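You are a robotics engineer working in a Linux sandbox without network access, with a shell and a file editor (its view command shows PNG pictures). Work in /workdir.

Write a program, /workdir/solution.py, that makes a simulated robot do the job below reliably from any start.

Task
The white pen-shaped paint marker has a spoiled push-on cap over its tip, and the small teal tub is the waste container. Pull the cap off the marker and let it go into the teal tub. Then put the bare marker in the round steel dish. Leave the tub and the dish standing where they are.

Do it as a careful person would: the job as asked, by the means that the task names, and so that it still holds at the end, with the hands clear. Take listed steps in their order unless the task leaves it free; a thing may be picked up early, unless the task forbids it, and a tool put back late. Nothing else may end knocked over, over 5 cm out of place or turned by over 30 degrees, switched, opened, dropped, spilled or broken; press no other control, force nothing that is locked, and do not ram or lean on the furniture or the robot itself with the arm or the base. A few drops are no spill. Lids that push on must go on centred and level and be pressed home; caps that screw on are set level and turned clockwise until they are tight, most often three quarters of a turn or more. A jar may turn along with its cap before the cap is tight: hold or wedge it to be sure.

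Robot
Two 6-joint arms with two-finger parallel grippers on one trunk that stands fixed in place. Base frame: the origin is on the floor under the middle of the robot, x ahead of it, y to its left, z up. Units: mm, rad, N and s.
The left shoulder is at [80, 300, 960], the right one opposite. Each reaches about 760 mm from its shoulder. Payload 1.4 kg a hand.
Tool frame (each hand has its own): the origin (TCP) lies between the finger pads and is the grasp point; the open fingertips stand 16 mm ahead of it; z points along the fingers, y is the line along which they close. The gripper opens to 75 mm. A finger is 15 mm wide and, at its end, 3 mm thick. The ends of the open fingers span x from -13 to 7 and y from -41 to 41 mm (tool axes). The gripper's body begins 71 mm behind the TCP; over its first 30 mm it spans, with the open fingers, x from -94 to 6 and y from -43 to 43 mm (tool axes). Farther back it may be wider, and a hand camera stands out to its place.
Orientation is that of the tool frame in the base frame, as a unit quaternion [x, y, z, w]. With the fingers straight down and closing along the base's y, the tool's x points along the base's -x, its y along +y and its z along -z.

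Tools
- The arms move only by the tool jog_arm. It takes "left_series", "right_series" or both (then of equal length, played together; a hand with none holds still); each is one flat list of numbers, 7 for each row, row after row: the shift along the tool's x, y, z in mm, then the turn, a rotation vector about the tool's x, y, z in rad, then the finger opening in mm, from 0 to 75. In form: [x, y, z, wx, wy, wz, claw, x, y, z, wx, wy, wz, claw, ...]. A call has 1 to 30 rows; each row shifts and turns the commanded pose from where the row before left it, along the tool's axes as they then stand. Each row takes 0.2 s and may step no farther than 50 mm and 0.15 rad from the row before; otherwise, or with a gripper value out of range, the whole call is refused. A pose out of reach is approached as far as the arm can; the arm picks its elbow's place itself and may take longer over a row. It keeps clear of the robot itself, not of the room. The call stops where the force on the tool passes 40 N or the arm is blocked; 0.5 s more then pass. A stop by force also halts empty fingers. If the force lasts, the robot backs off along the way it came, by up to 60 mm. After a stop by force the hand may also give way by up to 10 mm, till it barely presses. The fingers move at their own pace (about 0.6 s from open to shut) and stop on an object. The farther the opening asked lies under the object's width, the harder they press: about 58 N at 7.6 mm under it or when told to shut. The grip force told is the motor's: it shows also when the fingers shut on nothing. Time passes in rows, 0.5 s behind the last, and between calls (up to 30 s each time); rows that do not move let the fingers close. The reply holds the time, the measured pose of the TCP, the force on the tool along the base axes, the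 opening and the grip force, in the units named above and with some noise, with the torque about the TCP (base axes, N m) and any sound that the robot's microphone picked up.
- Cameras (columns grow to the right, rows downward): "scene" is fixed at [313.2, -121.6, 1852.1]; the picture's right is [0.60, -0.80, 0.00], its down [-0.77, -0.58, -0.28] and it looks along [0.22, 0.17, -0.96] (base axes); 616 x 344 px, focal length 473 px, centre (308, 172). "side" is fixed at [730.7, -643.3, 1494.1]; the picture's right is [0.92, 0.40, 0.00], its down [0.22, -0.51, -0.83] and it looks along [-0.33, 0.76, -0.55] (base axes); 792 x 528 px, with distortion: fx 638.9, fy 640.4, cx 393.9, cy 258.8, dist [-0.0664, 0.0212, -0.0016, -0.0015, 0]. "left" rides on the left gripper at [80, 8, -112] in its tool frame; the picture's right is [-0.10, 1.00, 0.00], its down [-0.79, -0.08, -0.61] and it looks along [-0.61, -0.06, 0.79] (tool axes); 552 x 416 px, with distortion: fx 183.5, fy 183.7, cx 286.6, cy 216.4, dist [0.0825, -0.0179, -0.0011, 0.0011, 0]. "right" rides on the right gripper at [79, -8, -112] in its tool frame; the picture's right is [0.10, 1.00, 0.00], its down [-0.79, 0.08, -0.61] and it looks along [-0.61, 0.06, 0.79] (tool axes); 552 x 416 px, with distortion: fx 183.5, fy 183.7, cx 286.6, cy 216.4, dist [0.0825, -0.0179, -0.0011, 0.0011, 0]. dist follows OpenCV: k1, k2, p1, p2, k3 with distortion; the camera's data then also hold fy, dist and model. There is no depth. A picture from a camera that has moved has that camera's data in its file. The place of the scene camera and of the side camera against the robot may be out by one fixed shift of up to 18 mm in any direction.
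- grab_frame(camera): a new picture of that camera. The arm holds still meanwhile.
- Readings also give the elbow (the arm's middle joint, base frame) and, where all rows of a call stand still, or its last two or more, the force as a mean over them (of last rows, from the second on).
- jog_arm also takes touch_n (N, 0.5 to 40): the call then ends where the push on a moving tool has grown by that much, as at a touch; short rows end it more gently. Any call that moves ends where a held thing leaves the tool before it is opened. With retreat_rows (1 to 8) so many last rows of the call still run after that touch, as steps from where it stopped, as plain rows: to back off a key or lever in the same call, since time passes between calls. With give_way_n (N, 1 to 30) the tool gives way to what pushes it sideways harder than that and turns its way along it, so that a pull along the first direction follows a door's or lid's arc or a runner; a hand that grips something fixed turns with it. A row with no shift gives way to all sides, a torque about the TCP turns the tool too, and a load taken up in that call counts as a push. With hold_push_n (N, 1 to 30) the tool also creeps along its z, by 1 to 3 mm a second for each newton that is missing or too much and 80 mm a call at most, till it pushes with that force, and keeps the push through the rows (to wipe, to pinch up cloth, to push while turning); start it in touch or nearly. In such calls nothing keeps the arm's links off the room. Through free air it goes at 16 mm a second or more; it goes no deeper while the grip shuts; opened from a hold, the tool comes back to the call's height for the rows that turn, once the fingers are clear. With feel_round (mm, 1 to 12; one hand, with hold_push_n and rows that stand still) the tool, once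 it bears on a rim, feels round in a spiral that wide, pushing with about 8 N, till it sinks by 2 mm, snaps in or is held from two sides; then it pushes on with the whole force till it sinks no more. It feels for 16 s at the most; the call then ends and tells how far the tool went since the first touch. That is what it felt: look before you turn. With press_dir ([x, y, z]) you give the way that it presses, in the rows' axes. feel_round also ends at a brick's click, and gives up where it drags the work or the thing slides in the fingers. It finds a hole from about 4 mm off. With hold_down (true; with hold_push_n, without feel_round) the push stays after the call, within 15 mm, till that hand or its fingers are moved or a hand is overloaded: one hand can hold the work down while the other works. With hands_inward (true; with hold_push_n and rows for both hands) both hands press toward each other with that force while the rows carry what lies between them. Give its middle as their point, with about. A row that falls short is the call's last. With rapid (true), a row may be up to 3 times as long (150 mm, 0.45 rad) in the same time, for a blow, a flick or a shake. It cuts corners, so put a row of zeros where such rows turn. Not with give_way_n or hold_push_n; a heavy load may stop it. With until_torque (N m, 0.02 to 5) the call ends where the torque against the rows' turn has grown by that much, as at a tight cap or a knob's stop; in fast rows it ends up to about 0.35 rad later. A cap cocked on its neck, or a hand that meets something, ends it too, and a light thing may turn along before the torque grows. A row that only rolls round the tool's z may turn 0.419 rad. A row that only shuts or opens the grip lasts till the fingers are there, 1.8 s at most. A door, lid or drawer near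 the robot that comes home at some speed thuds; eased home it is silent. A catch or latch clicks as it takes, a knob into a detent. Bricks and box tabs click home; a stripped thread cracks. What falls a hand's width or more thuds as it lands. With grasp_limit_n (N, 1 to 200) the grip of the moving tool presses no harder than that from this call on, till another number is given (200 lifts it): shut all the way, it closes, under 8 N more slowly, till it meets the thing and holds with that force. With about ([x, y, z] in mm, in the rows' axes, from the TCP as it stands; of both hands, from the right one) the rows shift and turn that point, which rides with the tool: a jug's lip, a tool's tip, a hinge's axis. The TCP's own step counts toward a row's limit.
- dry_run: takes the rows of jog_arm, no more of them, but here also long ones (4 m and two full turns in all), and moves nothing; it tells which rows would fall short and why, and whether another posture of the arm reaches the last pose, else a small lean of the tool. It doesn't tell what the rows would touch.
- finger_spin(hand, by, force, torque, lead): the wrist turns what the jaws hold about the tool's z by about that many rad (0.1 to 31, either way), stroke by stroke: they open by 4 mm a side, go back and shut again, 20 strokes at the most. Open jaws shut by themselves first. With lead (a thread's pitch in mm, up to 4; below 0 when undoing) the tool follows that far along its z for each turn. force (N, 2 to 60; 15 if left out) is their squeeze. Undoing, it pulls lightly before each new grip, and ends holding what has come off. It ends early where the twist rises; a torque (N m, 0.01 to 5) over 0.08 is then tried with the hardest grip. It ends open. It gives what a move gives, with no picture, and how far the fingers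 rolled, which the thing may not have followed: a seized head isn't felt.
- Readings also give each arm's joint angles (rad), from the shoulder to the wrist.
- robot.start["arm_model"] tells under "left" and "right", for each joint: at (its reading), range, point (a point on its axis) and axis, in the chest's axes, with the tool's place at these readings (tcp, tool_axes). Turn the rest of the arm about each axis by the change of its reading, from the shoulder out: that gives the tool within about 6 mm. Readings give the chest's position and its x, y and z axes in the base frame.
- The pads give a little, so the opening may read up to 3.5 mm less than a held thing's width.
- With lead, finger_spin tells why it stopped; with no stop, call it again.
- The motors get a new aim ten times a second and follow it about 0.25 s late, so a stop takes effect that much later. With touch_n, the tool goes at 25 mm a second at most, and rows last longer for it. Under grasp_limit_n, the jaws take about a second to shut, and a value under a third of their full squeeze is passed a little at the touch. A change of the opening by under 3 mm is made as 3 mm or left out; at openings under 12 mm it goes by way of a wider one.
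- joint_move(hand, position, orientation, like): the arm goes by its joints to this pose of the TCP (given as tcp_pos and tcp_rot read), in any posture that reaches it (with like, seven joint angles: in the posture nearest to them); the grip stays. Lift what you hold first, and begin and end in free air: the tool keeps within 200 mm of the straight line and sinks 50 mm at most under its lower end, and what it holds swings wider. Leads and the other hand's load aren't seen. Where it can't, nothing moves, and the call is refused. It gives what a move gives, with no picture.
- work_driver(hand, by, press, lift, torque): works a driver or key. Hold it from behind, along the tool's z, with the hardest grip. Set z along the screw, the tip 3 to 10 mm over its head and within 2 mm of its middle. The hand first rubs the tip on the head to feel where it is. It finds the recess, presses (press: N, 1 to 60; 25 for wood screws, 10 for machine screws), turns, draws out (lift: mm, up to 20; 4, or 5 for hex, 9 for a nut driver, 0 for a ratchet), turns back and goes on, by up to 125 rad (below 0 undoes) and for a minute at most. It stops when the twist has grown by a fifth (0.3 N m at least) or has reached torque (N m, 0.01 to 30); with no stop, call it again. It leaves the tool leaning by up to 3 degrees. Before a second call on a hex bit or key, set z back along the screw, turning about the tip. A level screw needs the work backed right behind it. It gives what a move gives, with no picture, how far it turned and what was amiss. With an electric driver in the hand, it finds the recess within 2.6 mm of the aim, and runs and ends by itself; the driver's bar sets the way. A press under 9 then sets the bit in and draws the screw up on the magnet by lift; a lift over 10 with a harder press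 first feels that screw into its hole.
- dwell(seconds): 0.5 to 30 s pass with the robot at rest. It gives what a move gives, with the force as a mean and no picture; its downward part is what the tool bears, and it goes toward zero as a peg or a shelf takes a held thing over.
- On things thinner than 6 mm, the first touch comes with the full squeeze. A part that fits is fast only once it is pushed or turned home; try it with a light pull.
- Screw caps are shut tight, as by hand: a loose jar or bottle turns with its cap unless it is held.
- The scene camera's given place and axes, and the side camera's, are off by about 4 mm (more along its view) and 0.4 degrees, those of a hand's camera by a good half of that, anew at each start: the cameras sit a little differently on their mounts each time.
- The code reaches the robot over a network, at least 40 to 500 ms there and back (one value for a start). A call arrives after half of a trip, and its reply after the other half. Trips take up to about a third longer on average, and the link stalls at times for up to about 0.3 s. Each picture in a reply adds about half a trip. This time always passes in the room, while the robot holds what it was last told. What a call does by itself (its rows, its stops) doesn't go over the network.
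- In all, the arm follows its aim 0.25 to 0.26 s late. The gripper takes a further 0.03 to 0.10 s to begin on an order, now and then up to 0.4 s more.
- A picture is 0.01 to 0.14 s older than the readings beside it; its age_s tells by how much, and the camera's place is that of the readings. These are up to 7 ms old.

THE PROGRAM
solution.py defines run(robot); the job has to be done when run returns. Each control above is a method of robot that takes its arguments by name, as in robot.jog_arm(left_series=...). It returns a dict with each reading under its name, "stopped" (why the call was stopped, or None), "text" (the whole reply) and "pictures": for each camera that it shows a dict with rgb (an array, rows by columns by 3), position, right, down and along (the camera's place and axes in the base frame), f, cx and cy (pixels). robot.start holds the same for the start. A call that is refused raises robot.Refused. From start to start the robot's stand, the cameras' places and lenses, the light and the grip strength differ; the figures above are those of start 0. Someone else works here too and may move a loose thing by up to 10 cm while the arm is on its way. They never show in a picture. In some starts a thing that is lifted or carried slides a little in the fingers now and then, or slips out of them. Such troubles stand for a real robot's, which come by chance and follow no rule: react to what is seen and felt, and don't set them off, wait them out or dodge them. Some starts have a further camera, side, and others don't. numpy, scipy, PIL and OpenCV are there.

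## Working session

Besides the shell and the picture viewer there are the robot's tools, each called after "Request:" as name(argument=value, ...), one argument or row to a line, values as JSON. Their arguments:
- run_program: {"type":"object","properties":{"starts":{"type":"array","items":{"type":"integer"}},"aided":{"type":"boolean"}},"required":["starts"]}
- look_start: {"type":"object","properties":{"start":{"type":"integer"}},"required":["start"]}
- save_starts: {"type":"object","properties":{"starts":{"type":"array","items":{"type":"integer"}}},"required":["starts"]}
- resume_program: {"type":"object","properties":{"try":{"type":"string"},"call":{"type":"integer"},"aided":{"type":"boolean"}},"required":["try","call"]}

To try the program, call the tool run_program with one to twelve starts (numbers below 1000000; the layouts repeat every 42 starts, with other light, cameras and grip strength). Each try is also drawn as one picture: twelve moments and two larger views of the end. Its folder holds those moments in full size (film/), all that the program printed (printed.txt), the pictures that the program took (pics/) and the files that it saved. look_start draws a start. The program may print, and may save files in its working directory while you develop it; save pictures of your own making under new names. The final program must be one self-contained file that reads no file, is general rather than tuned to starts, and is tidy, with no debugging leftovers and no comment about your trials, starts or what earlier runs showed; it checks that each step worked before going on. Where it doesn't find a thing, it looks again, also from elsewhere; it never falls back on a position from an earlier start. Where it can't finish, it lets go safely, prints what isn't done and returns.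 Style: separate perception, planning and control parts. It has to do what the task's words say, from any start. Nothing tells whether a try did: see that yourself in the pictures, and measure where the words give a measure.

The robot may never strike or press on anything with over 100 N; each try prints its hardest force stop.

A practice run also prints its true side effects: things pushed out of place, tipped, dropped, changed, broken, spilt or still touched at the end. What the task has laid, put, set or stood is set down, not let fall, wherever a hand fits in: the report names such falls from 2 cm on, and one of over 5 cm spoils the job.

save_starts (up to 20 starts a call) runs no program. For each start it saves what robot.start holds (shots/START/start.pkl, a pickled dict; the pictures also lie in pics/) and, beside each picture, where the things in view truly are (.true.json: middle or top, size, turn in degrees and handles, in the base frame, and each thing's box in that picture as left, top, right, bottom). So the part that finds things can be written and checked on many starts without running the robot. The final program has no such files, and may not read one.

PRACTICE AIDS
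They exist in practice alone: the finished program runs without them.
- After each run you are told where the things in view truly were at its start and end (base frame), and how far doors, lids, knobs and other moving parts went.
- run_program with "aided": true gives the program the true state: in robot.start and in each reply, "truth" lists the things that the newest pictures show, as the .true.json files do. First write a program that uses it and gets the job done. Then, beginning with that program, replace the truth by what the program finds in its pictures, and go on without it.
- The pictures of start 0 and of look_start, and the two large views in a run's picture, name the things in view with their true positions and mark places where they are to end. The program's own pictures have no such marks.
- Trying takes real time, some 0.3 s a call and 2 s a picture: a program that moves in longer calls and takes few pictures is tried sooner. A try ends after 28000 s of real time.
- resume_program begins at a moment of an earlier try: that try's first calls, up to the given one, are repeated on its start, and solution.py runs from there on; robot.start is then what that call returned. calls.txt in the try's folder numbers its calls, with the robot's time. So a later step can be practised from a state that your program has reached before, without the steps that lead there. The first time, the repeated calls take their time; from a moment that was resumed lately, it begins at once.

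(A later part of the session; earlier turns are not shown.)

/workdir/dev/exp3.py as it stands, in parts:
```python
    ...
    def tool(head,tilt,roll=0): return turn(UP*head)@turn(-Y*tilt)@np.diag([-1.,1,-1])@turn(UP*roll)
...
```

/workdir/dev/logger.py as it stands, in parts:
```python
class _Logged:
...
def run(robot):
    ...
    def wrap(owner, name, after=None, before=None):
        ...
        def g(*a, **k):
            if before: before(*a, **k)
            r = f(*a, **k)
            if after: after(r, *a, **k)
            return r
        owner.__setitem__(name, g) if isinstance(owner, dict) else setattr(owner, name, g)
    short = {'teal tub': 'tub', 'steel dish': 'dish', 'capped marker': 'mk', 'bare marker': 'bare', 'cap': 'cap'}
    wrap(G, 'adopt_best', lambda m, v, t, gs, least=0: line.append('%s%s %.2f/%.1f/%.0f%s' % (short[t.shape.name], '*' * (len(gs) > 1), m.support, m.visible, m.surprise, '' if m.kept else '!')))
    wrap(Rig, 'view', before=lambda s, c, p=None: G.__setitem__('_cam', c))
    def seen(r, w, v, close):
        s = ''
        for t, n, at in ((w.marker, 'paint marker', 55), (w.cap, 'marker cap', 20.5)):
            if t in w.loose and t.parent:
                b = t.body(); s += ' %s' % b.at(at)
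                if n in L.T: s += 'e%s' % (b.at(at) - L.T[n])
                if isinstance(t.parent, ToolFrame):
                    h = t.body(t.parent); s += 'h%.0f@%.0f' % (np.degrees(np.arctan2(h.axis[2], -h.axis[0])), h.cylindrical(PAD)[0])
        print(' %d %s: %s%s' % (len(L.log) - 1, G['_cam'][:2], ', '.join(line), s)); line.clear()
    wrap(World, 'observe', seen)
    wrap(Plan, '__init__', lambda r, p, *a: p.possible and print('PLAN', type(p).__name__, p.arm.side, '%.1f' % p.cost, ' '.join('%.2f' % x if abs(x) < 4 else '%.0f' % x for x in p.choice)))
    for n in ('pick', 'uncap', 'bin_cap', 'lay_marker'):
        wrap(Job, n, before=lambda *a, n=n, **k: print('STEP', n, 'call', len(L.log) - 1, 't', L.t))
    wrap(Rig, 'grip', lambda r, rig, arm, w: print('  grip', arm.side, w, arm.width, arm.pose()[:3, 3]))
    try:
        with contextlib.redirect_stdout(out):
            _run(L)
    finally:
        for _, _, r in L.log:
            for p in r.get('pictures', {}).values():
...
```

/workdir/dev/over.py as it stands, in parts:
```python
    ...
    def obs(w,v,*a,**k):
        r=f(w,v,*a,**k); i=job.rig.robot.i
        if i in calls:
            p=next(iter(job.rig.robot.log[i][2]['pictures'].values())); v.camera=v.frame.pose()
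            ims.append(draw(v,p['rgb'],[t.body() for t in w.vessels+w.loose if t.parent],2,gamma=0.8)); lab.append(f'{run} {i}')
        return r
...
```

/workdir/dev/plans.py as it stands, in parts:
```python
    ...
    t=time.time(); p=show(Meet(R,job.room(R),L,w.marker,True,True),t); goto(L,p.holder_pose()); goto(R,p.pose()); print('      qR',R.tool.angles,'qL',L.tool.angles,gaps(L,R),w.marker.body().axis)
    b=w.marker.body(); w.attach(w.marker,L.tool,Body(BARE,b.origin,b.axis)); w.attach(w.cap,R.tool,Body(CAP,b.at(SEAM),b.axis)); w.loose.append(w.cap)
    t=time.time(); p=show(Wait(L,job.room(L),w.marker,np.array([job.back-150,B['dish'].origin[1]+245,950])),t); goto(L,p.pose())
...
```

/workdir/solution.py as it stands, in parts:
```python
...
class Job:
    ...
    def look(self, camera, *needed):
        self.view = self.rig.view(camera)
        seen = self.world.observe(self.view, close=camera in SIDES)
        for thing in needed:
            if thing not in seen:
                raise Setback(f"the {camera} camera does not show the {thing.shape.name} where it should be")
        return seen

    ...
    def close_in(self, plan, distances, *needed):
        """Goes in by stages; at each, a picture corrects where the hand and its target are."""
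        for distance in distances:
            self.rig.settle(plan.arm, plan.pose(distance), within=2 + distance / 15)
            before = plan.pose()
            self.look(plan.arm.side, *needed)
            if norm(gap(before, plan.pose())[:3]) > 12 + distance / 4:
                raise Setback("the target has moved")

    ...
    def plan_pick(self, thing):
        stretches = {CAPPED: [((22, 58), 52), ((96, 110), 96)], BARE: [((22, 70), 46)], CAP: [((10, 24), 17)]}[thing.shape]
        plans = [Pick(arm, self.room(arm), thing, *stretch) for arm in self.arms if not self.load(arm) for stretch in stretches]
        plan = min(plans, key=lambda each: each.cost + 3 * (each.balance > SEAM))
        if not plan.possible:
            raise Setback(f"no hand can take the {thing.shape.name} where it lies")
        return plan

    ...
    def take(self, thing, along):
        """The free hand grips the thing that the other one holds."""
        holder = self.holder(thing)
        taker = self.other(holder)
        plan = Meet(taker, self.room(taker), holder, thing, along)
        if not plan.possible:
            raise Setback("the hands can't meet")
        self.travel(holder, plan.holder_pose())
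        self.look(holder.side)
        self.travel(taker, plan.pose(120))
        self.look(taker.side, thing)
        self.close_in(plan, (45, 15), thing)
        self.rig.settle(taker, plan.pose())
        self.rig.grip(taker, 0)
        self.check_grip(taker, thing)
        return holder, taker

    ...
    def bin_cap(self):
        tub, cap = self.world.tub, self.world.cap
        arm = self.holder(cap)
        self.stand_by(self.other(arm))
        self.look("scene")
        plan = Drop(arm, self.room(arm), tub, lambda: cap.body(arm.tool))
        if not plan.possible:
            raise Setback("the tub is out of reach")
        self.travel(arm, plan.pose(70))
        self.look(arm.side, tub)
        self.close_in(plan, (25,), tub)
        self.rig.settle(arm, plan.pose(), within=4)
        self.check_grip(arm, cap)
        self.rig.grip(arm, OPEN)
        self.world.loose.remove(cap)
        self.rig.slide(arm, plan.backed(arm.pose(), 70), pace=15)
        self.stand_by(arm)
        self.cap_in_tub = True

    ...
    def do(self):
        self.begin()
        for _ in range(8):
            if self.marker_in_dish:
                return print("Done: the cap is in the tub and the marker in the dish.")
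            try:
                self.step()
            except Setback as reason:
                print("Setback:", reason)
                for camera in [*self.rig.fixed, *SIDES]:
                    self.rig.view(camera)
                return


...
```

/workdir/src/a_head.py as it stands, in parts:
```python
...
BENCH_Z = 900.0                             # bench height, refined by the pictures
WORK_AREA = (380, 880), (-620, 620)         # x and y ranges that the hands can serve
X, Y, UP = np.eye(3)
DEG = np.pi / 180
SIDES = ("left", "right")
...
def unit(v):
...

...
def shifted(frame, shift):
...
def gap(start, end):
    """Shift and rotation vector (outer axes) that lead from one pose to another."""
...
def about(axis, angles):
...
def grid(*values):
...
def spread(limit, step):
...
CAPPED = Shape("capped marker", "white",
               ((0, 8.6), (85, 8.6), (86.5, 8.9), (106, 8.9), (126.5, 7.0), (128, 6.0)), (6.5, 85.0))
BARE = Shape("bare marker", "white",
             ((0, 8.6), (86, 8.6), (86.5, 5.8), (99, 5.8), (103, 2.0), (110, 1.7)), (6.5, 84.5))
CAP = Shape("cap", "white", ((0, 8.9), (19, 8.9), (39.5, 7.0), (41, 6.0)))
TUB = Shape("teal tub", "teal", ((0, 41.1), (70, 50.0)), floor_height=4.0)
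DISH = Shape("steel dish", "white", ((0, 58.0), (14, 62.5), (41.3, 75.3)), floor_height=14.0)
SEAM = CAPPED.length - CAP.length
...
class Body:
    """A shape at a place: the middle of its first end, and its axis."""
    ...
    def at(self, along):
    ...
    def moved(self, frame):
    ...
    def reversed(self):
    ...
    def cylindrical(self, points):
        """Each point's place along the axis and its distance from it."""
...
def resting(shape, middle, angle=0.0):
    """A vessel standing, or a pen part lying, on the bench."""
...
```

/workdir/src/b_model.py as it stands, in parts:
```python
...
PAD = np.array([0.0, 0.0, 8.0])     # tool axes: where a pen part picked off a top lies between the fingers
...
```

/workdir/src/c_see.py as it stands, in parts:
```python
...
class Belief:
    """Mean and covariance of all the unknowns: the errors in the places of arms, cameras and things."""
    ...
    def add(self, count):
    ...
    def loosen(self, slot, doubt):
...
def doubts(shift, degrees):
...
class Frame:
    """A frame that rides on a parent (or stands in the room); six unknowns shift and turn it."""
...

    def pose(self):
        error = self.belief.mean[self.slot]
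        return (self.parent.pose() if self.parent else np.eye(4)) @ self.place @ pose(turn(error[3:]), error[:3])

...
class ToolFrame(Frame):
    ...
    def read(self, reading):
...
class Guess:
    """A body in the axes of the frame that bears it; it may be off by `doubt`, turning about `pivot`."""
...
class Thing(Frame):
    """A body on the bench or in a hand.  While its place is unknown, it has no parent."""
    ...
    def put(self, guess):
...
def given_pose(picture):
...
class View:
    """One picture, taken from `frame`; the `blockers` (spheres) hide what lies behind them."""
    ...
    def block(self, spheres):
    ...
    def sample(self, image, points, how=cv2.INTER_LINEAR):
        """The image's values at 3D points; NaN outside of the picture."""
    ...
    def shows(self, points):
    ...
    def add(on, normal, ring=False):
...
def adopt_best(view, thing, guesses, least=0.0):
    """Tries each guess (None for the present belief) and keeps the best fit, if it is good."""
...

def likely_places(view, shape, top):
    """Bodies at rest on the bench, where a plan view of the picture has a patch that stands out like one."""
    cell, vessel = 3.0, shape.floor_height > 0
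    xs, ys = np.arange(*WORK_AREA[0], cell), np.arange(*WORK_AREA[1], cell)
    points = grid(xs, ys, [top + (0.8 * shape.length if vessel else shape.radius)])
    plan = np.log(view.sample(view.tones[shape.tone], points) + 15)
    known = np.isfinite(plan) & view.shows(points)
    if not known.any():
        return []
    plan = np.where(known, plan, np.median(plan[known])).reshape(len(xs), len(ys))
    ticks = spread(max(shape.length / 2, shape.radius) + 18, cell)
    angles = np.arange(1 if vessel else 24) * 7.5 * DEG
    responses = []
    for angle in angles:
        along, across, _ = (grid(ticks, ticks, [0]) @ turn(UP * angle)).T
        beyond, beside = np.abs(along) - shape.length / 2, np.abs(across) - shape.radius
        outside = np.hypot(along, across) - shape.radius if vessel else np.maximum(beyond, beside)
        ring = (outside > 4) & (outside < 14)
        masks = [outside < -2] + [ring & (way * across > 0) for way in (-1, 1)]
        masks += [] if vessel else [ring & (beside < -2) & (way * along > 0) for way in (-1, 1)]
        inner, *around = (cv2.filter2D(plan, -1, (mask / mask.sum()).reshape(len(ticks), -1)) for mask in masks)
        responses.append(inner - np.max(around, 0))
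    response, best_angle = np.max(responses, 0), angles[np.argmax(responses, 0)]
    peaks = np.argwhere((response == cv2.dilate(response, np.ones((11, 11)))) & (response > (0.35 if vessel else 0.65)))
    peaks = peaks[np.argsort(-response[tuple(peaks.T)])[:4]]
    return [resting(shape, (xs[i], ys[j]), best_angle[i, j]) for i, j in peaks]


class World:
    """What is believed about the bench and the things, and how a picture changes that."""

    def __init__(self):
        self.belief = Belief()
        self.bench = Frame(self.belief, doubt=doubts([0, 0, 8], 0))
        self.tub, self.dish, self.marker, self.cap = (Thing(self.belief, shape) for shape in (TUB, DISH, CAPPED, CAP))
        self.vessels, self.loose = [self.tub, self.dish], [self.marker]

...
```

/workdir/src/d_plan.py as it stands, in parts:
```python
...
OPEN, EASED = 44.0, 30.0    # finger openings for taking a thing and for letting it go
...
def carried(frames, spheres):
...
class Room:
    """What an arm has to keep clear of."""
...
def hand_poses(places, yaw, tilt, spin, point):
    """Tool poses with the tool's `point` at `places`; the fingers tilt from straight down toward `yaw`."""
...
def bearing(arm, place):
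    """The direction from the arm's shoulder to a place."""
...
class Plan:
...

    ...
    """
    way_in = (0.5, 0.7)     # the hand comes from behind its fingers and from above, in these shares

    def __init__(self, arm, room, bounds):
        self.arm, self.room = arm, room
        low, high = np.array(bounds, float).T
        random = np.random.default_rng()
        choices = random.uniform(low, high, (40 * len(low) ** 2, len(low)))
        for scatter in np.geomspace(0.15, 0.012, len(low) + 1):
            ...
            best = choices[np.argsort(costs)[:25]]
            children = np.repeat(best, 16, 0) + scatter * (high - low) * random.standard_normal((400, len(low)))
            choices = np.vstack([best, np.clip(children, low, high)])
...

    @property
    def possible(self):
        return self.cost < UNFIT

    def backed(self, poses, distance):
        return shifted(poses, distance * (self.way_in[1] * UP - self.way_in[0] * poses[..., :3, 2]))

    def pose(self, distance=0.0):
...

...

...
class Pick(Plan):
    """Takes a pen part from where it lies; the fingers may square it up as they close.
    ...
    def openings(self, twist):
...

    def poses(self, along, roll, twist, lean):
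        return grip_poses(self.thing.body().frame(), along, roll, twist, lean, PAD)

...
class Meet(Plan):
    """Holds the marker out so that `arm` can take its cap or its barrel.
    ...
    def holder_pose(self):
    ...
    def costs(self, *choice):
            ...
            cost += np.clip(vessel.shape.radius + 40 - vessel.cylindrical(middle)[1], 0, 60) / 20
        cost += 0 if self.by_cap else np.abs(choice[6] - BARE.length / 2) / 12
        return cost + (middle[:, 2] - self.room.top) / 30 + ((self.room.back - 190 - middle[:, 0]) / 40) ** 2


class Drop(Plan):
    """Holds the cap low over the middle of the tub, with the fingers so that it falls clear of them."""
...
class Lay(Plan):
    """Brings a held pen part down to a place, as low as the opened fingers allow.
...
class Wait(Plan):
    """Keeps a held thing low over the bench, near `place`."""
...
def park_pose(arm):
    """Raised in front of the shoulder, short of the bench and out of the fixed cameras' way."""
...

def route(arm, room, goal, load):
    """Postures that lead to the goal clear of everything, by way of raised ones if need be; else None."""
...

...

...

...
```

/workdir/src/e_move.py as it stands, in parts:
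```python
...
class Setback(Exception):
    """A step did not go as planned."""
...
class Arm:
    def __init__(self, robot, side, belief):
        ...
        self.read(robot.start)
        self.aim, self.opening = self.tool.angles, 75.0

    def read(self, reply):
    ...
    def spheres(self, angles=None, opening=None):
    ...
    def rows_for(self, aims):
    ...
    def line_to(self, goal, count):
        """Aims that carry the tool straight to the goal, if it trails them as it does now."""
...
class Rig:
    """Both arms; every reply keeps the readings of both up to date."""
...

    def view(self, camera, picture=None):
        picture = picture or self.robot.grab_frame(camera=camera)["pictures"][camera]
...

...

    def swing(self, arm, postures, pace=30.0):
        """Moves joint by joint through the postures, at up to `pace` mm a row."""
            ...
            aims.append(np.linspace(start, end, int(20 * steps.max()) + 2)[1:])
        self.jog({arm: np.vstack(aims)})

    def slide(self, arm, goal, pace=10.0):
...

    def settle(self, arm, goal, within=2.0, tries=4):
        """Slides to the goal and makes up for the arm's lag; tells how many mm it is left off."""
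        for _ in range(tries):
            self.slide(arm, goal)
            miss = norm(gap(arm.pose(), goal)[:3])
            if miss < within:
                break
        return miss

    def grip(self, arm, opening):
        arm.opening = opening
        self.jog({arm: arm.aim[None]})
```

View /workdir/dev/m1.png

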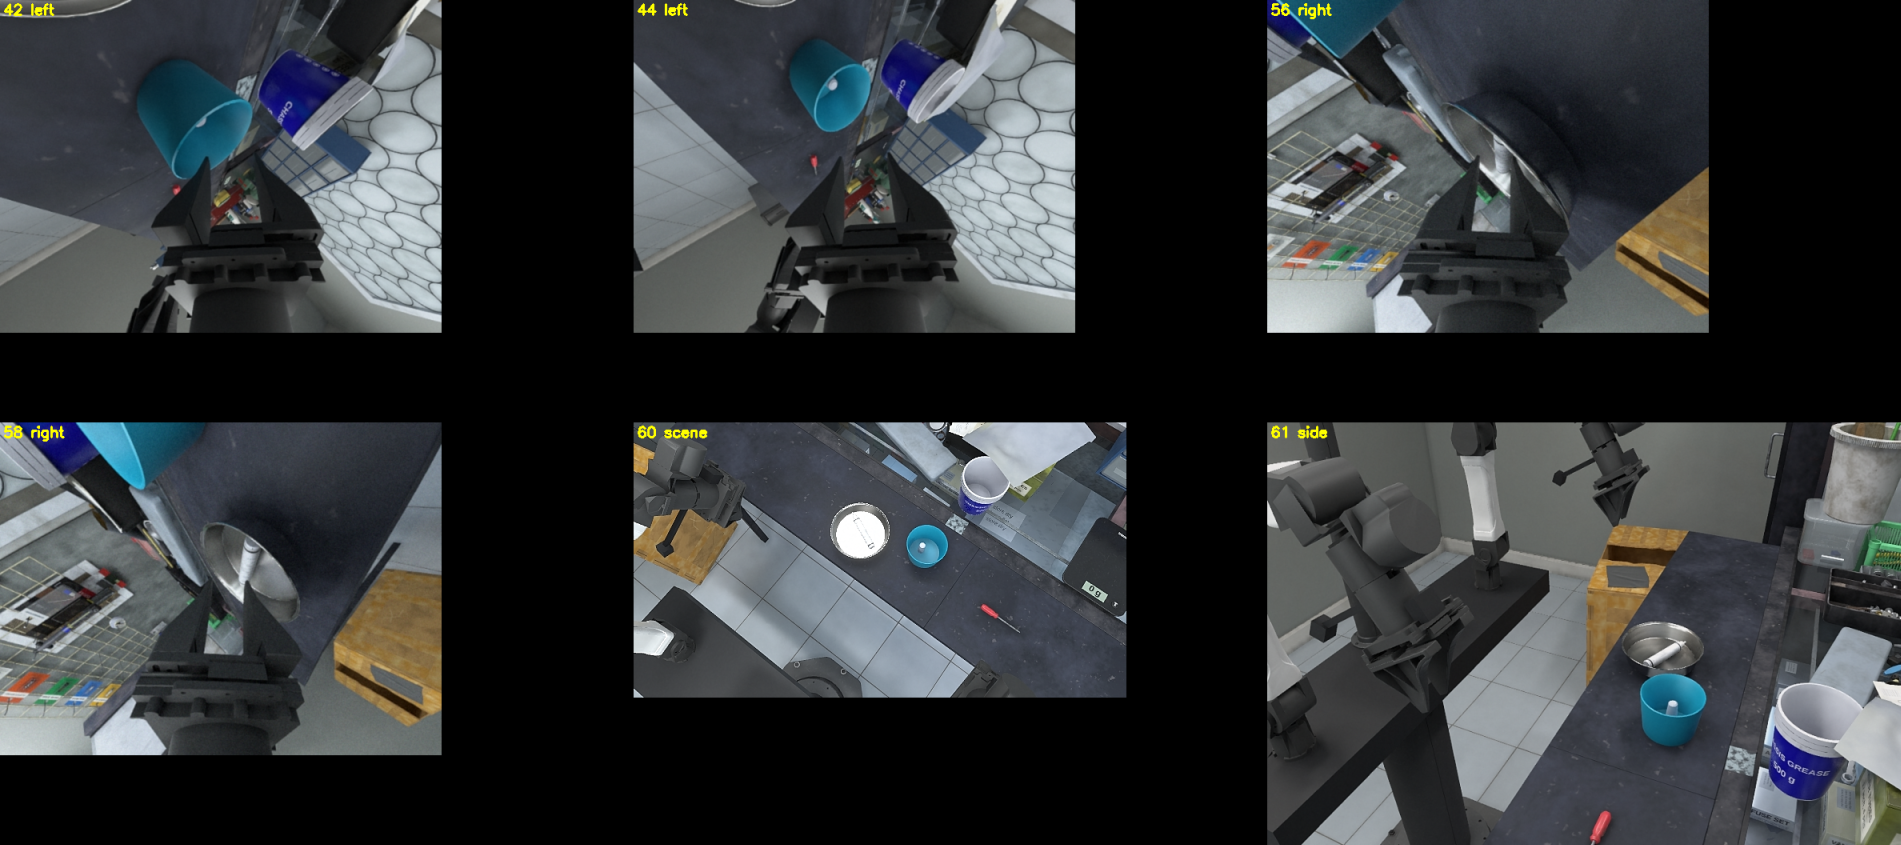

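```bash
cd /workdir && python - <<'E'
s=open('src/d_plan.py').read()
s=s.replace('''    way_in = (0.5, 0.7)     # the hand comes from behind its fingers and from above, in these shares
''','''    way_in = (0.5, 0.7)     # the hand comes from behind its fingers and from above, in these shares
    random = np.random.default_rng(0)
''').replace('''        random = np.random.default_rng()
        choices = random.uniform(''','''        choices = self.random.uniform(''').replace("* random.standard_normal((400","* self.random.standard_normal((400")
s=s.replace('''        cost += 0 if self.by_cap else np.abs(choice[6] - BARE.length / 2) / 12
''','''        along, _, flip, _ = choice[6:]
        cost += 0 if self.by_cap else np.abs(along - BARE.length / 2) / 12 + 4 * (flip > 0)
        cost += norm(middle - self.thing.body().middle, axis=1) / 90
''')
s=s.replace('''def route(arm''','''def lookouts(arm, room):
    """Poses from which the arm's camera sees its half of the bench from above."""
    places = np.array([(room.back - 300, arm.chain.points[0, 1] * share, room.top + 170) for share in (0.2, 0.8, 1.4)])
    return [hand_poses(place, bearing(arm, place) / 2, 20 * DEG, 0.0, PAD) for place in places]


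def route(arm''')
open('src/d_plan.py','w').write(s)

s=open('src/c_see.py').read()
s=s.replace('''def likely_places(view, shape, top):
    """Bodies at rest on the bench, where a plan view of the picture has a patch that stands out like one."""
    cell, vessel = 3.0, shape.floor_height > 0
    xs, ys = np.arange(*WORK_AREA[0], cell), np.arange(*WORK_AREA[1], cell)
''','''def likely_places(view, shape, top, back):
    """Bodies at rest on the bench, where a plan view of the picture has a patch that stands out like one."""
    cell, vessel = 3.0, shape.floor_height > 0
    xs, ys = np.arange(*WORK_AREA[0], cell), np.arange(*WORK_AREA[1], cell)
''').replace('''    peaks = peaks[np.argsort(-response[tuple(peaks.T)])[:4]]
''','''    peaks = peaks[xs[peaks[:, 0]] < back]
    peaks = peaks[np.argsort(-response[tuple(peaks.T)])[:4]]
''')
s=s[:s.index('class World:')]+'''def white_area_in(view, tub):
    """How many square mm of the tub's mouth show something white rather than its teal inside."""
    points = grid(spread(TUB.radius, 1.0), spread(TUB.radius, 1.0), [0])
    points = tub.at(TUB.length) + points[norm(points, axis=1) < TUB.radius - 4]
    white, teal = (view.sample(view.tones[tone], points) for tone in ("white", "teal"))
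    return np.sum(view.shows(points + 10 * UP) & (white > 2 * teal) & (white > 1.3 * np.nanmedian(white)))


class World:
    """What is believed about the bench and the things, and how a picture changes that."""

    def __init__(self):
        self.belief = Belief()
        self.bench = Frame(self.belief, doubt=doubts([0, 0, 8], 0))
        self.tub, self.dish, self.marker, self.cap = (Thing(self.belief, shape) for shape in (TUB, DISH, CAPPED, CAP))
        self.vessels = [self.tub, self.dish]
        self.back = None    # the x where the clutter behind the vessels begins

    @property
    def top(self):
        return BENCH_Z + self.bench.pose()[2, 3]

    def observe(self, view, parts):
        """Checks the vessels, then these pen parts, against the picture; returns what it shows."""
        seen = {vessel for vessel in self.vessels if self.follow(view, vessel)}
        known = [vessel.body() for vessel in self.vessels if vessel.parent]
        for vessel in known:
            view.block(vessel.spheres())
        if self.back is None and len(known) == 2:
            self.back = max(vessel.origin[0] for vessel in known) + 140
        return seen | {part for part in parts
                       if (self.follow_in_hand if isinstance(part.parent, ToolFrame) else self.follow)(view, part)}

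    def follow(self, view, thing):
        if thing.parent:
            if thing is self.dish and unit(view.eye - thing.body().at(DISH.length))[2] < 0.25:
                return False    # seen edge on, the dish has no outline
            found = adopt_best(view, thing, [None])
            if found.kept or found.visible < 0.5:
                return found.kept
        return self.seek(view, thing)

    def seek(self, view, thing):
        """Searches the whole work area for a thing that rests on the bench or in the dish."""
        bodies = likely_places(view, thing.shape, self.top, self.back - 50 if self.back else np.inf)
        if thing not in self.vessels:
            bodies = [self.settled(body) for body in bodies]
            bodies += [body.reversed() for body in bodies]
        return bool(bodies) and adopt_best(view, thing, [self.sighted(body) for body in bodies], least=0.7).kept

    def in_dish(self, body):
        return bool(self.dish.parent) and self.dish.body().cylindrical(body.middle)[1] < DISH.radius - 15

    def settled(self, body):
        """A pen part at rest under this place (bench axes), on the bench or on the dish's floor."""
        lying = resting(body.shape, body.middle, np.arctan2(body.axis[1], body.axis[0]))
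        return lying.moved(pose(position=DISH.floor_height * self.in_dish(body) * UP))

    def sighted(self, body):
        turning = 0 if body.shape.floor_height else 30
        return Guess(self.bench, body, doubts([100, 100, 0], [0, 0, turning]), body.middle, sighted=True)

    def tell_ends(self, view, thing):
        """Decides from a close picture which way round a pen part lies."""
        body = thing.body(self.bench)
        adopt_best(view, thing, [self.sighted(body), self.sighted(body.reversed())])

    def follow_in_hand(self, view, thing):
        """A held thing may have slid, or swung about the line between the finger pads."""
        self.belief.loosen(thing.slot, doubts([1.5, 0, 1.5], [0, 2, 0]))
        if adopt_best(view, thing, [None], least=0.75).kept:
            return True
        body = thing.body(thing.parent)
        grip = body.at(body.cylindrical(PAD)[0])
        guesses = [Guess(thing.parent, body.moved(pose(rotation, grip - rotation @ grip)), doubts([5, 0.7, 5], [1, 8, 1]), grip)
                   for rotation in about(Y, spread(75, 15) * DEG)]
        return adopt_best(view, thing, [None] + guesses, least=0.65).kept

    def grasped(self, tool, body):
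        """Fingers that have shut on `body` (base frame) have also centred it between them."""
        body = body.moved(inv(tool.pose()))
        along = body.cylindrical(PAD)[0]
        grip, axis = body.at(along) * [1, 0, 1], unit(body.axis * [1, 0, 1])
        return Guess(tool, Body(body.shape, grip - axis * along, axis), doubts([2.5, 0.7, 2.5], [1, 3, 1]), grip)

    def let_go(self, thing):
        body = self.settled(thing.body())
        thing.put(Guess(self.bench, body, doubts([8, 8, 1], [0, 0, 10]), body.middle))
'''
open('src/c_see.py','w').write(s)

s=open('src/e_move.py').read()
s=s.replace('''        self.aim, self.opening = self.tool.angles, 75.0
''','''        self.aim, self.opening = self.tool.angles, OPEN
        self.way_out = None     # the shift that takes the hand clear, while it is in a tight place
''').replace('''    def pose(self):
        return self.tool.pose()
''','''    @property
    def holding(self):
        return self.opening == 0 and 7 < self.width < 22

    def pose(self):
        return self.tool.pose()
''')
a,b=s.index('    def view(self'),s.index('    def swing(')
s=s[:a]+'''    def view(self, camera):
        picture = self.robot.grab_frame(camera=camera)["pictures"][camera]
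        arm = self.arms.get(camera)
        if arm:
            arm.tool.read(given_pose(picture) @ inv(arm.camera.place))
        blockers = np.vstack([each.spheres() for each in self.arms.values()])
        return View(picture, arm.camera if arm else self.fixed[camera], blockers)

    def jog(self, aims):
        """Sends the arms through their lists of aims (joint angles); tells whether they got through."""
        for first in range(0, len(next(iter(aims.values()))), 30):
            part = {arm: postures[first:first + 30] for arm, postures in aims.items()}
            try:
                reply = self.robot.jog_arm(**{arm.side + "_series": arm.rows_for(postures).ravel().tolist()
                                              for arm, postures in part.items()})
            except self.robot.Refused as refusal:
                raise Setback(f"a move was refused ({refusal})") from None
            for arm in self.arms.values():
                arm.read(reply)
            fell_short = reply["stopped"] or "out of reach" in reply["text"]
            for arm, postures in part.items():
                arm.aim = arm.tool.angles if fell_short else postures[-1]
            self.popped |= "pop" in str(reply.get("heard"))
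            for arm in self.arms.values():
                if arm.opening == 0 and not arm.holding:
                    raise Setback(f"the {arm.side} hand has no hold")
            if fell_short:
                return False
        return True

'''+s[b:]
s=s.replace('''        self.jog({arm: np.vstack(aims)})
''','''        return self.jog({arm: np.vstack(aims)})
''')
s=s[:s.index('    def settle(')]+'''    def settle(self, arm, goal, within=2.0, tries=4):
        """Slides to the goal, and again to make up for the arm's lag."""
        for _ in range(tries):
            self.slide(arm, goal)
            miss = norm(gap(arm.pose(), goal)[:3])
            if miss < within:
                return
        if miss > within + 10:
            raise Setback(f"the {arm.side} hand stays {miss:.0f} mm off its goal")

    def grip(self, arm, opening):
        """Sets the fingers; 0 shuts them, and then there has to be a pen part between them."""
        arm.opening = opening
        self.jog({arm: arm.aim[None]})

    def withdraw(self, arm):
        if arm.way_out is not None:
            goal, arm.way_out = shifted(arm.pose(), arm.way_out), None
            self.slide(arm, goal, pace=12)
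'''
open('src/e_move.py','w').write(s)
E
cat > src/f_job.py <<'E'


# ======================================================================================
# The job
# ======================================================================================

class Job:
    MOST_STEPS, MOST_SETBACKS = 40, 10

    def __init__(self, robot):
        self.world = World()
        self.rig = Rig(robot, self.world.belief)
        self.arms = list(self.rig.arms.values())
        self.marker, self.cap = self.world.marker, self.world.cap
        self.parts = [self.marker]      # the pen parts that still have to be dealt with
        self.placed = set()             # those that were seen where they belong
        self.view = None

    # ---- what is where

    def holder(self, thing):
        return next((arm for arm in self.arms if thing.parent is arm.tool), None)

    def load(self, arm):
        return next((part for part in self.parts if part.parent is arm.tool), None)

    def other(self, arm):
        return self.arms[arm is self.arms[0]]

    def cap_arm(self):
        """The arm that is to take the cap, so that neither arm has to reach far for its vessel."""
        def stretch(arm, vessel):
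            return norm(vessel.body().origin - arm.chain.points[0])
        return min(self.arms, key=lambda arm: max(stretch(arm, self.world.tub), stretch(self.other(arm), self.world.dish)))

    def load_spheres(self, arm):
        return self.load(arm).body(arm.tool).spheres() if self.load(arm) else np.zeros((0, 4))

    def room(self, arm):
        other = self.other(arm)
        others = np.vstack([other.spheres(), carried(other.pose(), self.load_spheres(other))])
        vessels = [vessel.body() for vessel in self.world.vessels if vessel.parent]
        return Room(self.world.top, self.world.back or WORK_AREA[0][1] - 130, vessels, others)

    def look(self, camera, *parts):
        self.view = self.rig.view(camera)
        return self.world.observe(self.view, parts)

    def confirm(self, camera, thing):
        if thing not in self.look(camera, *{thing} & set(self.parts)):
            raise Setback(f"the {camera} camera does not show the {thing.shape.name}")

    def survey(self):
        """Finds the vessels and the parts that are in no hand, if need be from places along the bench."""
        missing = {thing for thing in self.world.vessels + self.parts if not self.holder(thing)}
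        stations = [(camera, None) for camera in [*self.rig.fixed, *SIDES]]
        stations += [(arm.side, goal) for arm in self.arms if not self.load(arm) for goal in lookouts(arm, self.room(arm))]
        for camera, goal in stations:
            if goal is not None:
                if not missing:
                    break
                self.stand_by(self.other(self.rig.arms[camera]))
                self.travel(self.rig.arms[camera], goal)
            missing -= self.look(camera, *[part for part in self.parts if not self.holder(part)])
            self.note_placed(missing)
        for arm in self.arms:
            self.stand_by(arm)
        return missing

    def note_placed(self, missing):
        """Strikes off the parts that the last picture shows in their vessels."""
        world = self.world
        if self.cap in missing and world.tub not in missing and white_area_in(self.view, world.tub.body()) > 40:
            self.strike_off(self.cap)
            missing.remove(self.cap)
        if self.parts == [self.marker] and self.marker.shape is BARE and self.marker not in missing:
            if not self.holder(self.marker) and world.in_dish(self.marker.body()):
                self.strike_off(self.marker)

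    def strike_off(self, part):
        self.parts.remove(part)
        self.placed.add(part)

    # ---- moving

    def travel(self, arm, goal):
        self.rig.withdraw(arm)
        for _ in range(2):
            postures = route(arm, self.room(arm), goal, self.load_spheres(arm))
            if postures and self.rig.swing(arm, postures):
                return
        raise Setback(f"the {arm.side} arm can't get through")

    def stand_by(self, arm):
        """Takes an arm out of the way: an empty hand is parked, a part is kept low over the bench."""
        goal = park_pose(arm)
        if self.load(arm):
            plan = Wait(arm, self.room(arm), self.load(arm), self.spare_place(arm) + 50 * UP)
            goal = plan.pose() if plan.possible else goal
        if norm(gap(arm.pose(), goal)[:3]) > 45:
            self.travel(arm, goal)

    def spare_place(self, arm):
        """A place on the bench beyond the vessels, on the arm's own side."""
        side = np.sign(arm.chain.points[0, 1])
        outer = max(side * vessel.body().origin[1] + vessel.shape.radius for vessel in self.world.vessels)
        return np.array([self.world.back - 160, side * (outer + (150 if self.load(arm) else 0)), self.world.top])

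    def close_in(self, plan, distances, target):
        """Goes in by stages; at each, a picture corrects where the hand and its target are."""
        arm = plan.arm
        for distance in distances:
            arm.way_out = plan.backed(plan.pose(), 80)[:3, 3] - plan.pose()[:3, 3]
            self.rig.settle(arm, plan.pose(distance), within=2 + distance / 15)
            before = plan.pose()
            self.confirm(arm.side, target)
            step = gap(before, plan.pose())
            if norm(step[:3]) > 12 + distance / 4 or norm(step[3:]) > 15 * DEG:
                raise Setback(f"the {target.shape.name} has moved")

    def release(self, arm, thing):
        self.rig.grip(arm, EASED)
        self.world.let_go(thing)
        self.rig.withdraw(arm)

    # ---- the steps

    def pick(self, thing):
        """Takes a pen part up from where it lies."""
        plans = [Pick(arm, self.room(arm), thing, by_end=thing.shape is CAPPED and arm is self.cap_arm())
                 for arm in self.arms if not self.load(arm)]
        plan = min(plans, key=lambda each: each.cost + 3 * (thing is self.marker and each.arm is self.cap_arm()))
        if not plan.possible:
            raise Setback(f"no hand can take the {thing.shape.name} where it lies")
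        arm, before = plan.arm, thing.body()
        arm.opening = plan.opening
        self.travel(arm, plan.pose(130))
        self.look("scene", thing)
        self.confirm(arm.side, thing)
        self.world.tell_ends(self.view, thing)
        if norm(thing.body().origin - before.origin) > 20 or thing.body().axis @ before.axis < 0.97:
            return
        self.close_in(plan, (50, 14), thing)
        self.rig.settle(arm, plan.pose(), within=3, tries=2)
        self.rig.slide(arm, shifted(plan.pose(), -8 * UP))
        self.rig.grip(arm, 0)
        thing.put(self.world.grasped(arm.tool, thing.body()))
        self.rig.withdraw(arm)
        if thing is self.marker:
            self.confirm(arm.side, thing)

    def take(self, by_cap, pulling):
        """The free hand grips the marker that the other one holds."""
        holder = self.holder(self.marker)
        taker = self.other(holder)
        self.stand_by(taker)
        plan = Meet(taker, self.room(taker), holder, self.marker, by_cap, pulling)
        if not plan.possible:
            raise Setback("the hands can't meet")
        self.travel(holder, plan.holder_pose())
        self.look(holder.side, self.marker)
        taker.opening = OPEN
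        self.travel(taker, plan.pose(120))
        self.confirm(taker.side, self.marker)
        self.close_in(plan, (45, 15), self.marker)
        self.rig.settle(taker, plan.pose())
        self.rig.grip(taker, 0)
        return holder, taker

    def hand_over(self):
        giver, taker = self.take(by_cap=False, pulling=False)
        self.marker.put(self.world.grasped(taker.tool, self.marker.body()))
        taker.way_out, giver.way_out = None, -90 * giver.pose()[:3, 2]
        self.rig.grip(giver, OPEN)
        self.rig.withdraw(giver)
        self.confirm(taker.side, self.marker)

    def uncap(self, holder_has_cap):
        """Both hands grip the marker and draw apart along it."""
        hands = self.take(by_cap=not holder_has_cap, pulling=True)
        barrel_hand, cap_hand = hands[::-1] if holder_has_cap else hands
        whole = self.marker.body()
        barrel = self.world.grasped(barrel_hand.tool, Body(BARE, whole.origin, whole.axis))
        cap = self.world.grasped(cap_hand.tool, Body(CAP, whole.at(SEAM), whole.axis))
        still_on = {arm: self.world.grasped(arm.tool, whole) for arm in hands}
        self.rig.popped = False
        try:
            self.rig.draw_apart(barrel_hand, cap_hand, whole.axis, 50)
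            if not self.rig.popped:
                self.rig.popped = self.looks_bare(barrel, still_on[cap_hand], barrel_hand)
        finally:
            if self.rig.popped:
                self.marker.put(barrel), self.cap.put(cap)
                self.parts.append(self.cap)
                barrel_hand.way_out = cap_hand.way_out = None
            else:
                keeper = cap_hand if cap_hand.holding else barrel_hand
                self.marker.put(still_on[keeper])
                keeper.way_out, self.other(keeper).way_out = None, -90 * self.other(keeper).pose()[:3, 2]
        if not self.rig.popped:
            raise Setback("the cap has not come off")

    def looks_bare(self, bare, capped, arm):
        """Whether the barrel has gone with the hand that holds it, rather than slid through its fingers."""
        return adopt_best(self.rig.view(arm.side), self.marker, [bare, capped]).kept and self.marker.shape is BARE

    def bin_cap(self):
        arm, tub = self.holder(self.cap), self.world.tub
        self.stand_by(self.other(arm))
        self.look("scene")
        plan = Drop(arm, self.room(arm), tub, self.cap)
        if not plan.possible:
            raise Setback("the tub is out of reach")
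        self.travel(arm, plan.pose(80))
        self.close_in(plan, (70, 25), tub)
        self.rig.settle(arm, plan.pose(), within=4)
        self.release(arm, self.cap)
        self.cap.parent = None
        self.stand_by(arm)
        self.recheck()

    def lay_marker(self):
        arm, dish = self.holder(self.marker), self.world.dish
        self.stand_by(self.other(arm))
        self.look(arm.side, self.marker)
        plan = Lay(arm, self.room(arm), self.marker, lambda: dish.body().at(DISH.floor_height), leeway=15)
        if not plan.possible:
            return self.hand_over()
        self.travel(arm, plan.pose(100))
        self.look("scene")
        self.close_in(plan, (90, 45), dish)
        self.rig.settle(arm, plan.pose(12), within=3)
        self.rig.settle(arm, plan.pose(1), within=2.5, tries=3)
        self.release(arm, self.marker)
        seen = self.look(arm.side, self.marker)
        self.note_placed({self.marker} - seen)
        self.stand_by(arm)
        self.recheck()

    def recheck(self):
        """Surveys the bench; a cap that is nowhere to be seen does not hold up the rest of the job."""
        missing = self.survey()
        if self.cap in missing:
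            self.parts.remove(self.cap)
        if missing - {self.cap}:
            raise Setback("not found: " + ", ".join(thing.shape.name for thing in missing))

    def recover(self):
        """Opens the hands that hold no part, takes both arms clear and looks afresh."""
        for arm in self.arms:
            if self.load(arm) and not arm.holding:
                self.load(arm).parent = None
            if not self.load(arm):
                arm.opening = max(arm.opening, EASED)
            self.world.belief.loosen(arm.tool.slot, 1.0 * DEG)
        for arm in sorted(self.arms, key=lambda each: each.holding):
            self.rig.grip(arm, arm.opening)
            self.rig.withdraw(arm)
            self.stand_by(arm)
        self.recheck()

    def step(self):
        arm = self.holder(self.marker)
        if self.cap in self.parts:
            return self.bin_cap() if self.holder(self.cap) else self.pick(self.cap)
        if not arm:
            return self.pick(self.marker)
        if self.marker.shape is BARE:
            return self.lay_marker()
        has_cap = self.marker.body(arm.tool).cylindrical(PAD)[0] > SEAM
        return self.hand_over() if arm is self.cap_arm() and not has_cap else self.uncap(has_cap)

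    def give_up(self):
        """Sets down on the bench whatever the hands hold, and parks them."""
        for arm in self.arms:
            try:
                if self.load(arm):
                    place = self.spare_place(arm)
                    plan = Lay(arm, self.room(arm), self.load(arm), lambda: place, leeway=40)
                    self.travel(arm, plan.pose(50))
                    arm.way_out = 70 * UP
                    self.rig.settle(arm, plan.pose())
                    self.release(arm, self.load(arm))
                self.stand_by(arm)
            except Setback as reason:
                print(f"The {arm.side} arm is not put away: {reason}.")

    def do(self):
        action, setbacks = self.recover, 0
        for _ in range(self.MOST_STEPS):
            try:
                action()
                action = self.step
            except Setback as reason:
                print(f"Setback: {reason}.")
                action, setbacks = self.recover, setbacks + 1
            if setbacks > self.MOST_SETBACKS or (not self.parts and action == self.step):
                break
        self.give_up()
        undone = ["the cap is still on the marker"] * (self.marker.shape is CAPPED)
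        undone += ["the cap was not seen in the tub"] * (self.cap not in self.placed)
        undone += ["the marker was not seen in the dish"] * (self.marker not in self.placed)
        print(f"Not done: {'; '.join(undone)}." if undone else "Done: the cap is in the tub and the marker in the dish.")


def run(robot):
    Job(robot).do()
E
python - <<'E'
s=open('/workdir/src/e_move.py').read()
s+='''
    def draw_apart(self, first, second, direction, distance):
        """Pulls the two hands away from each other, a little harder each time, till they have parted."""
        def span():
            return (second.pose() - first.pose())[:3, 3] @ direction

        slack, goal = {arm: arm.aim for arm in (first, second)}, span() + distance
        for _ in range(14):
            self.jog({arm: arm.line_to(shifted(arm.pose(), way * 8 * direction), 2) for arm, way in ((first, -1), (second, 1))})
            if span() > goal:
                return
        self.jog({arm: np.linspace(arm.aim, aim, 12) for arm, aim in slack.items()})
'''
open('/workdir/src/e_move.py','w').write(s)
s=open('/workdir/src/d_plan.py').read()
s=s.replace('''    def poses(self, along, roll, twist, lean):
''','''    @property
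    def opening(self):
        return float(self.openings(self.choice[2]))

    def poses(self, along, roll, twist, lean):
''')
open('/workdir/src/d_plan.py','w').write(s)
s=open('/workdir/dev/logger.py').read()
s=s.replace("before=lambda s, c, p=None:","before=lambda s, c:").replace("def seen(r, w, v, close):","def seen(r, w, v, parts):")
s=s.replace('''        s = ''
        for t, n, at''','''        s = ''; off = w.tub.body().at(35) - L.T['teal wash tub'] if 'teal wash tub' in L.T and w.tub.parent else 0
        for t, n, at''').replace("if t in w.loose and t.parent:","if t in parts and t.parent:").replace("(b.at(at) - L.T[n])","(b.at(at) - L.T[n] - off)")
s=s.replace("for n in ('pick', 'uncap', 'bin_cap', 'lay_marker'):","wrap(G, 'white_area_in', lambda r, *a: print('  white area', r))\n    for n in ('pick', 'hand_over', 'uncap', 'bin_cap', 'lay_marker', 'recover', 'give_up'):")
s=s.replace("lambda r, p, *a: p.possible and print(","lambda r, p, *a: print(")
open('/workdir/dev/logger.py','w').write(s)
E
sed -i 's/w.attach(\(w\.[a-z]*\),\([LR]\.tool\),\(w.marker.body()\|Body([A-Z]*,b[a-zA-Z.()]*,b.axis)\))/\1.put(w.grasped(\2,\3))/g; s/w.loose.append(w.cap)/job.parts.append(w.cap)/' dev/plans.py; sed -i 's/w.vessels+w.loose/w.vessels+job.parts/' dev/over.py; ./mk.sh; python dev/plans.py 3
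```

```text
3 [ 723.99 -202.69  908.7 ]
   Pick right 1.2 [16.16 -0.01 -0.03  0.79] q [0.18 0.91 0.93 0.52 1.7  0.12] 1.3s
   Meet left 14.8 [ 641.85  -55.33 1048.82    1.12    1.35    2.     55.21   -3.14   -0.33    0.76] q  9.0s
      qR [ 0.11  0.69  1.31 -0.04  0.6   1.68] qL [0.47 0.75 1.11 0.13 1.48 1.78] 12 33 [ 0.85  0.28 -0.44]
   Meet right 7.2 [ 639.78  -66.49 1048.11   -0.86    1.62    1.63  104.47   -0.93   -0.75   -0.39] q  9.5s
      qR [0.2  0.65 1.02 0.68 1.37 1.81] qL [ 0.53  0.79  1.48 -0.75  1.24 -1.61] 28 52 [-0.1  -1.   -0.01]
   Wait left 1.1 [-0.12 -0.05 16.57  0.05  0.97 -0.49] q [-0.03  0.85  0.96  0.37  1.59  0.5 ] 1.8s
   Drop right 6.5 [-0.18  0.3  96.08  0.27  1.23  0.  ] q [0.3  0.87 1.   0.04 1.6  0.02] 1.5s
   Lay left 3.1 [-0.32  0.11  0.02 -0.39  1.61] q [0.39 0.95 0.84 0.48 1.64 0.04] 1.8s
      fall 5.5075316490863315
```

Request:
run_program(
  starts=[0,1,2,3,4],
  aided=true,
)

```text
start 0: the program ran to its end; ended at 241 s after 100 calls; force stops 0; side effects: paint marker is still touched; picture: runs/014_start0/film.png
truly, at the start (base frame, mm): paint marker middle [615.0, -153.0, 909.0], turned -88.0 degrees; steel parts dish middle [560.0, 110.0, 921.0], turned -90.0 degrees; red screwdriver middle [590.0, -300.0, 906.0], turned -90.0 degrees; marker cap middle [667.0, -151.0, 909.0], turned -88.0 degrees; teal wash tub middle [620.0, -50.0, 935.0], turned -90.0 degrees; counting scale tare button middle [784.0, -505.0, 919.0], slid to -0.0 (shut 0.0, open 2.0)
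truly, at the end (base frame, mm): paint marker middle [646.0, -284.0, 963.0], turned -28.0 degrees; steel parts dish middle [560.0, 110.0, 921.0], turned -90.0 degrees; marker cap middle [668.0, -261.0, 920.0], turned -28.0 degrees; red screwdriver middle [590.0, -300.0, 906.0], turned -90.0 degrees; teal wash tub middle [623.0, -47.0, 935.0], turned -92.0 degrees; counting scale tare button middle [784.0, -505.0, 919.0], slid to -0.0 (shut 0.0, open 2.0); empty grease tub middle [822.0, -74.0, 974.0], turned -30.0 degrees; empty grease tub middle [822.0, -74.0, 965.0], turned -60.0 degrees; empty grease tub middle [822.0, -74.0, 956.0], turned -90.0 degrees; counting scale middle [870.0, -450.0, 909.0], turned -90.0 degrees; small ring spanner middle [894.0, -18.0, 903.0], turned 82.0 degrees; white packing bag middle [1000.0, -95.0, 1016.0]; inner tube carton middle [1015.0, -125.0, 958.0], turned -90.0 degrees
truly, parts that move: counting scale tare button slides from 0 (shut) to 2 (open) mm: -0 at the start, -0 to -0 on the way, -0 at the end
Setback: the capped marker has moved. |   MOVED teal wash tub [620.0, -50.0, 935.0] [623.0, -47.0, 935.0] | Setback: the hands can't meet. | Setback: the hands can't meet. | Setback: the hands can't meet. | Setback: the hands can't meet. | Setback: the hands can't meet. | Setback: the hands can't meet. | Setback: the hands can't meet. | Setback: the hands can't meet. | Setback: the hands can't meet. | Setback: the hands can't meet. | Not done: the cap is still on the marker; the cap was not seen in the tub; the marker was not seen in the dish

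start 1: the program ran to its end; ended at 229 s after 125 calls; force stops 0; side effects: none; picture: runs/014_start1/film.png
truly, at the start (base frame, mm): paint marker middle [665.0, -153.0, 909.0], turned -88.0 degrees; steel parts dish middle [610.0, 110.0, 921.0], turned -90.0 degrees; red screwdriver middle [640.0, -300.0, 906.0], turned -90.0 degrees; marker cap middle [717.0, -151.0, 909.0], turned -88.0 degrees; teal wash tub middle [670.0, -50.0, 935.0], turned -90.0 degrees
truly, at the end (base frame, mm): paint marker middle [611.0, 109.0, 923.0], turned 47.0 degrees; steel parts dish middle [610.0, 110.0, 921.0], turned -90.0 degrees; red screwdriver middle [640.0, -300.0, 906.0], turned -90.0 degrees; marker cap middle [668.0, -49.0, 924.0], turned -161.0 degrees; teal wash tub middle [670.0, -50.0, 935.0], turned -90.0 degrees
truly, parts that move: counting scale tare button slides from 0 (shut) to 2 (open) mm: -0 at the start, -0 to -0 on the way, -0 at the end
Setback: the capped marker has moved. | Setback: no hand can take the cap where it lies. | Setback: no hand can take the cap where it lies. | Done: the cap is in the tub and the marker in the dish.

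start 2: the program ran to its end; ended at 502 s after 200 calls; force stops 2, the hardest at 51 N; side effects: none; picture: runs/014_start2/film.png
truly, at the start (base frame, mm): paint marker middle [665.0, -253.0, 909.0], turned -88.0 degrees; steel parts dish middle [610.0, 10.0, 921.0], turned -90.0 degrees; red screwdriver middle [640.0, -400.0, 906.0], turned -90.0 degrees; teal wash tub middle [670.0, -150.0, 935.0], turned -90.0 degrees; marker cap middle [717.0, -251.0, 909.0], turned -88.0 degrees
truly, at the end (base frame, mm): paint marker middle [670.0, -320.0, 909.0], turned 7.0 degrees; steel parts dish middle [610.0, 10.0, 921.0], turned -90.0 degrees; red screwdriver middle [639.0, -400.0, 906.0], turned -80.0 degrees; marker cap middle [663.0, -267.0, 909.0], turned 7.0 degrees; teal wash tub middle [649.0, -153.0, 935.0], turned -117.0 degrees
truly, parts that move: counting scale tare button slides from 0 (shut) to 2 (open) mm: -0 at the start, -0 to -0 on the way, -0 at the end
Setback: the capped marker has moved. | Setback: the capped marker has moved. | Setback: the capped marker has moved. | Setback: the left arm can't get through. | Setback: the capped marker has moved. | Setback: the left hand stays 31 mm off its goal. | Setback: the capped marker has moved. | Setback: the capped marker has moved. | Setback: the capped marker has moved. |   MOVED teal wash tub [670.0, -150.0, 935.0] [657.0, -110.0, 935.0] | Setback: the capped marker has moved. |   MOVED teal wash tub [657.0, -110.0, 935.0] [631.0, -90.0, 979.0] | Setback: the capped marker has moved. |   MOVED teal wash tub [631.0, -90.0, 978.0] [649.0, -153.0, 935.0] | Not done: the cap is still on the marker; the cap was not seen in the tub; the marker was not seen in the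 dish

start 3: the program ran to its end; ended at 589 s after 226 calls; force stops 2, the hardest at 40 N; side effects: none; picture: runs/014_start3/film.png
truly, at the start (base frame, mm): paint marker middle [715.0, -203.0, 909.0], turned -88.0 degrees; steel parts dish middle [660.0, 60.0, 921.0], turned -90.0 degrees; red screwdriver middle [690.0, -350.0, 906.0], turned -90.0 degrees; teal wash tub middle [720.0, -100.0, 935.0], turned -90.0 degrees; marker cap middle [767.0, -201.0, 909.0], turned -88.0 degrees
truly, at the end (base frame, mm): paint marker middle [660.0, 62.0, 923.0], turned -128.0 degrees; steel parts dish middle [660.0, 60.0, 921.0], turned -90.0 degrees; red screwdriver middle [690.0, -350.0, 906.0], turned -90.0 degrees; teal wash tub middle [720.0, -100.0, 935.0], turned -90.0 degrees; marker cap middle [720.0, -100.0, 924.0], turned -172.0 degrees
truly, parts that move: counting scale tare button slides from 0 (shut) to 2 (open) mm: -0 at the start, -0 to -0 on the way, -0 at the end
Setback: the capped marker has moved. | Setback: the capped marker has moved. | Setback: the left camera does not show the capped marker. | Setback: the capped marker has moved. | Setback: the capped marker has moved. | Setback: the left arm can't get through. | Setback: the left camera does not show the capped marker. | Setback: the capped marker has moved. | Setback: the left camera does not show the capped marker. | Setback: the left camera does not show the capped marker. | Done: the cap is in the tub and the marker in the dish.

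start 4: the program ran to its end; ended at 265 s after 135 calls; force stops 0; side effects: none; picture: runs/014_start4/film.png
truly, at the start (base frame, mm): paint marker middle [665.0, -203.0, 909.0], turned -88.0 degrees; steel parts dish middle [610.0, 60.0, 921.0], turned -90.0 degrees; red screwdriver middle [640.0, -350.0, 906.0], turned -90.0 degrees; marker cap middle [717.0, -201.0, 909.0], turned -88.0 degrees; teal wash tub middle [670.0, -100.0, 935.0], turned -90.0 degrees
truly, at the end (base frame, mm): paint marker middle [610.0, 54.0, 923.0], turned 70.0 degrees; steel parts dish middle [610.0, 60.0, 921.0], turned -90.0 degrees; red screwdriver middle [640.0, -350.0, 906.0], turned -90.0 degrees; marker cap middle [668.0, -100.0, 924.0], turned 94.0 degrees; teal wash tub middle [670.0, -100.0, 935.0], turned -90.0 degrees
truly, parts that move: counting scale tare button slides from 0 (shut) to 2 (open) mm: -0 at the start, -0 to -0 on the way, -0 at the end
Setback: the right camera does not show the capped marker. | Setback: the right camera does not show the capped marker. | Setback: the right camera does not show the capped marker. | Done: the cap is in the tub and the marker in the dish.
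```

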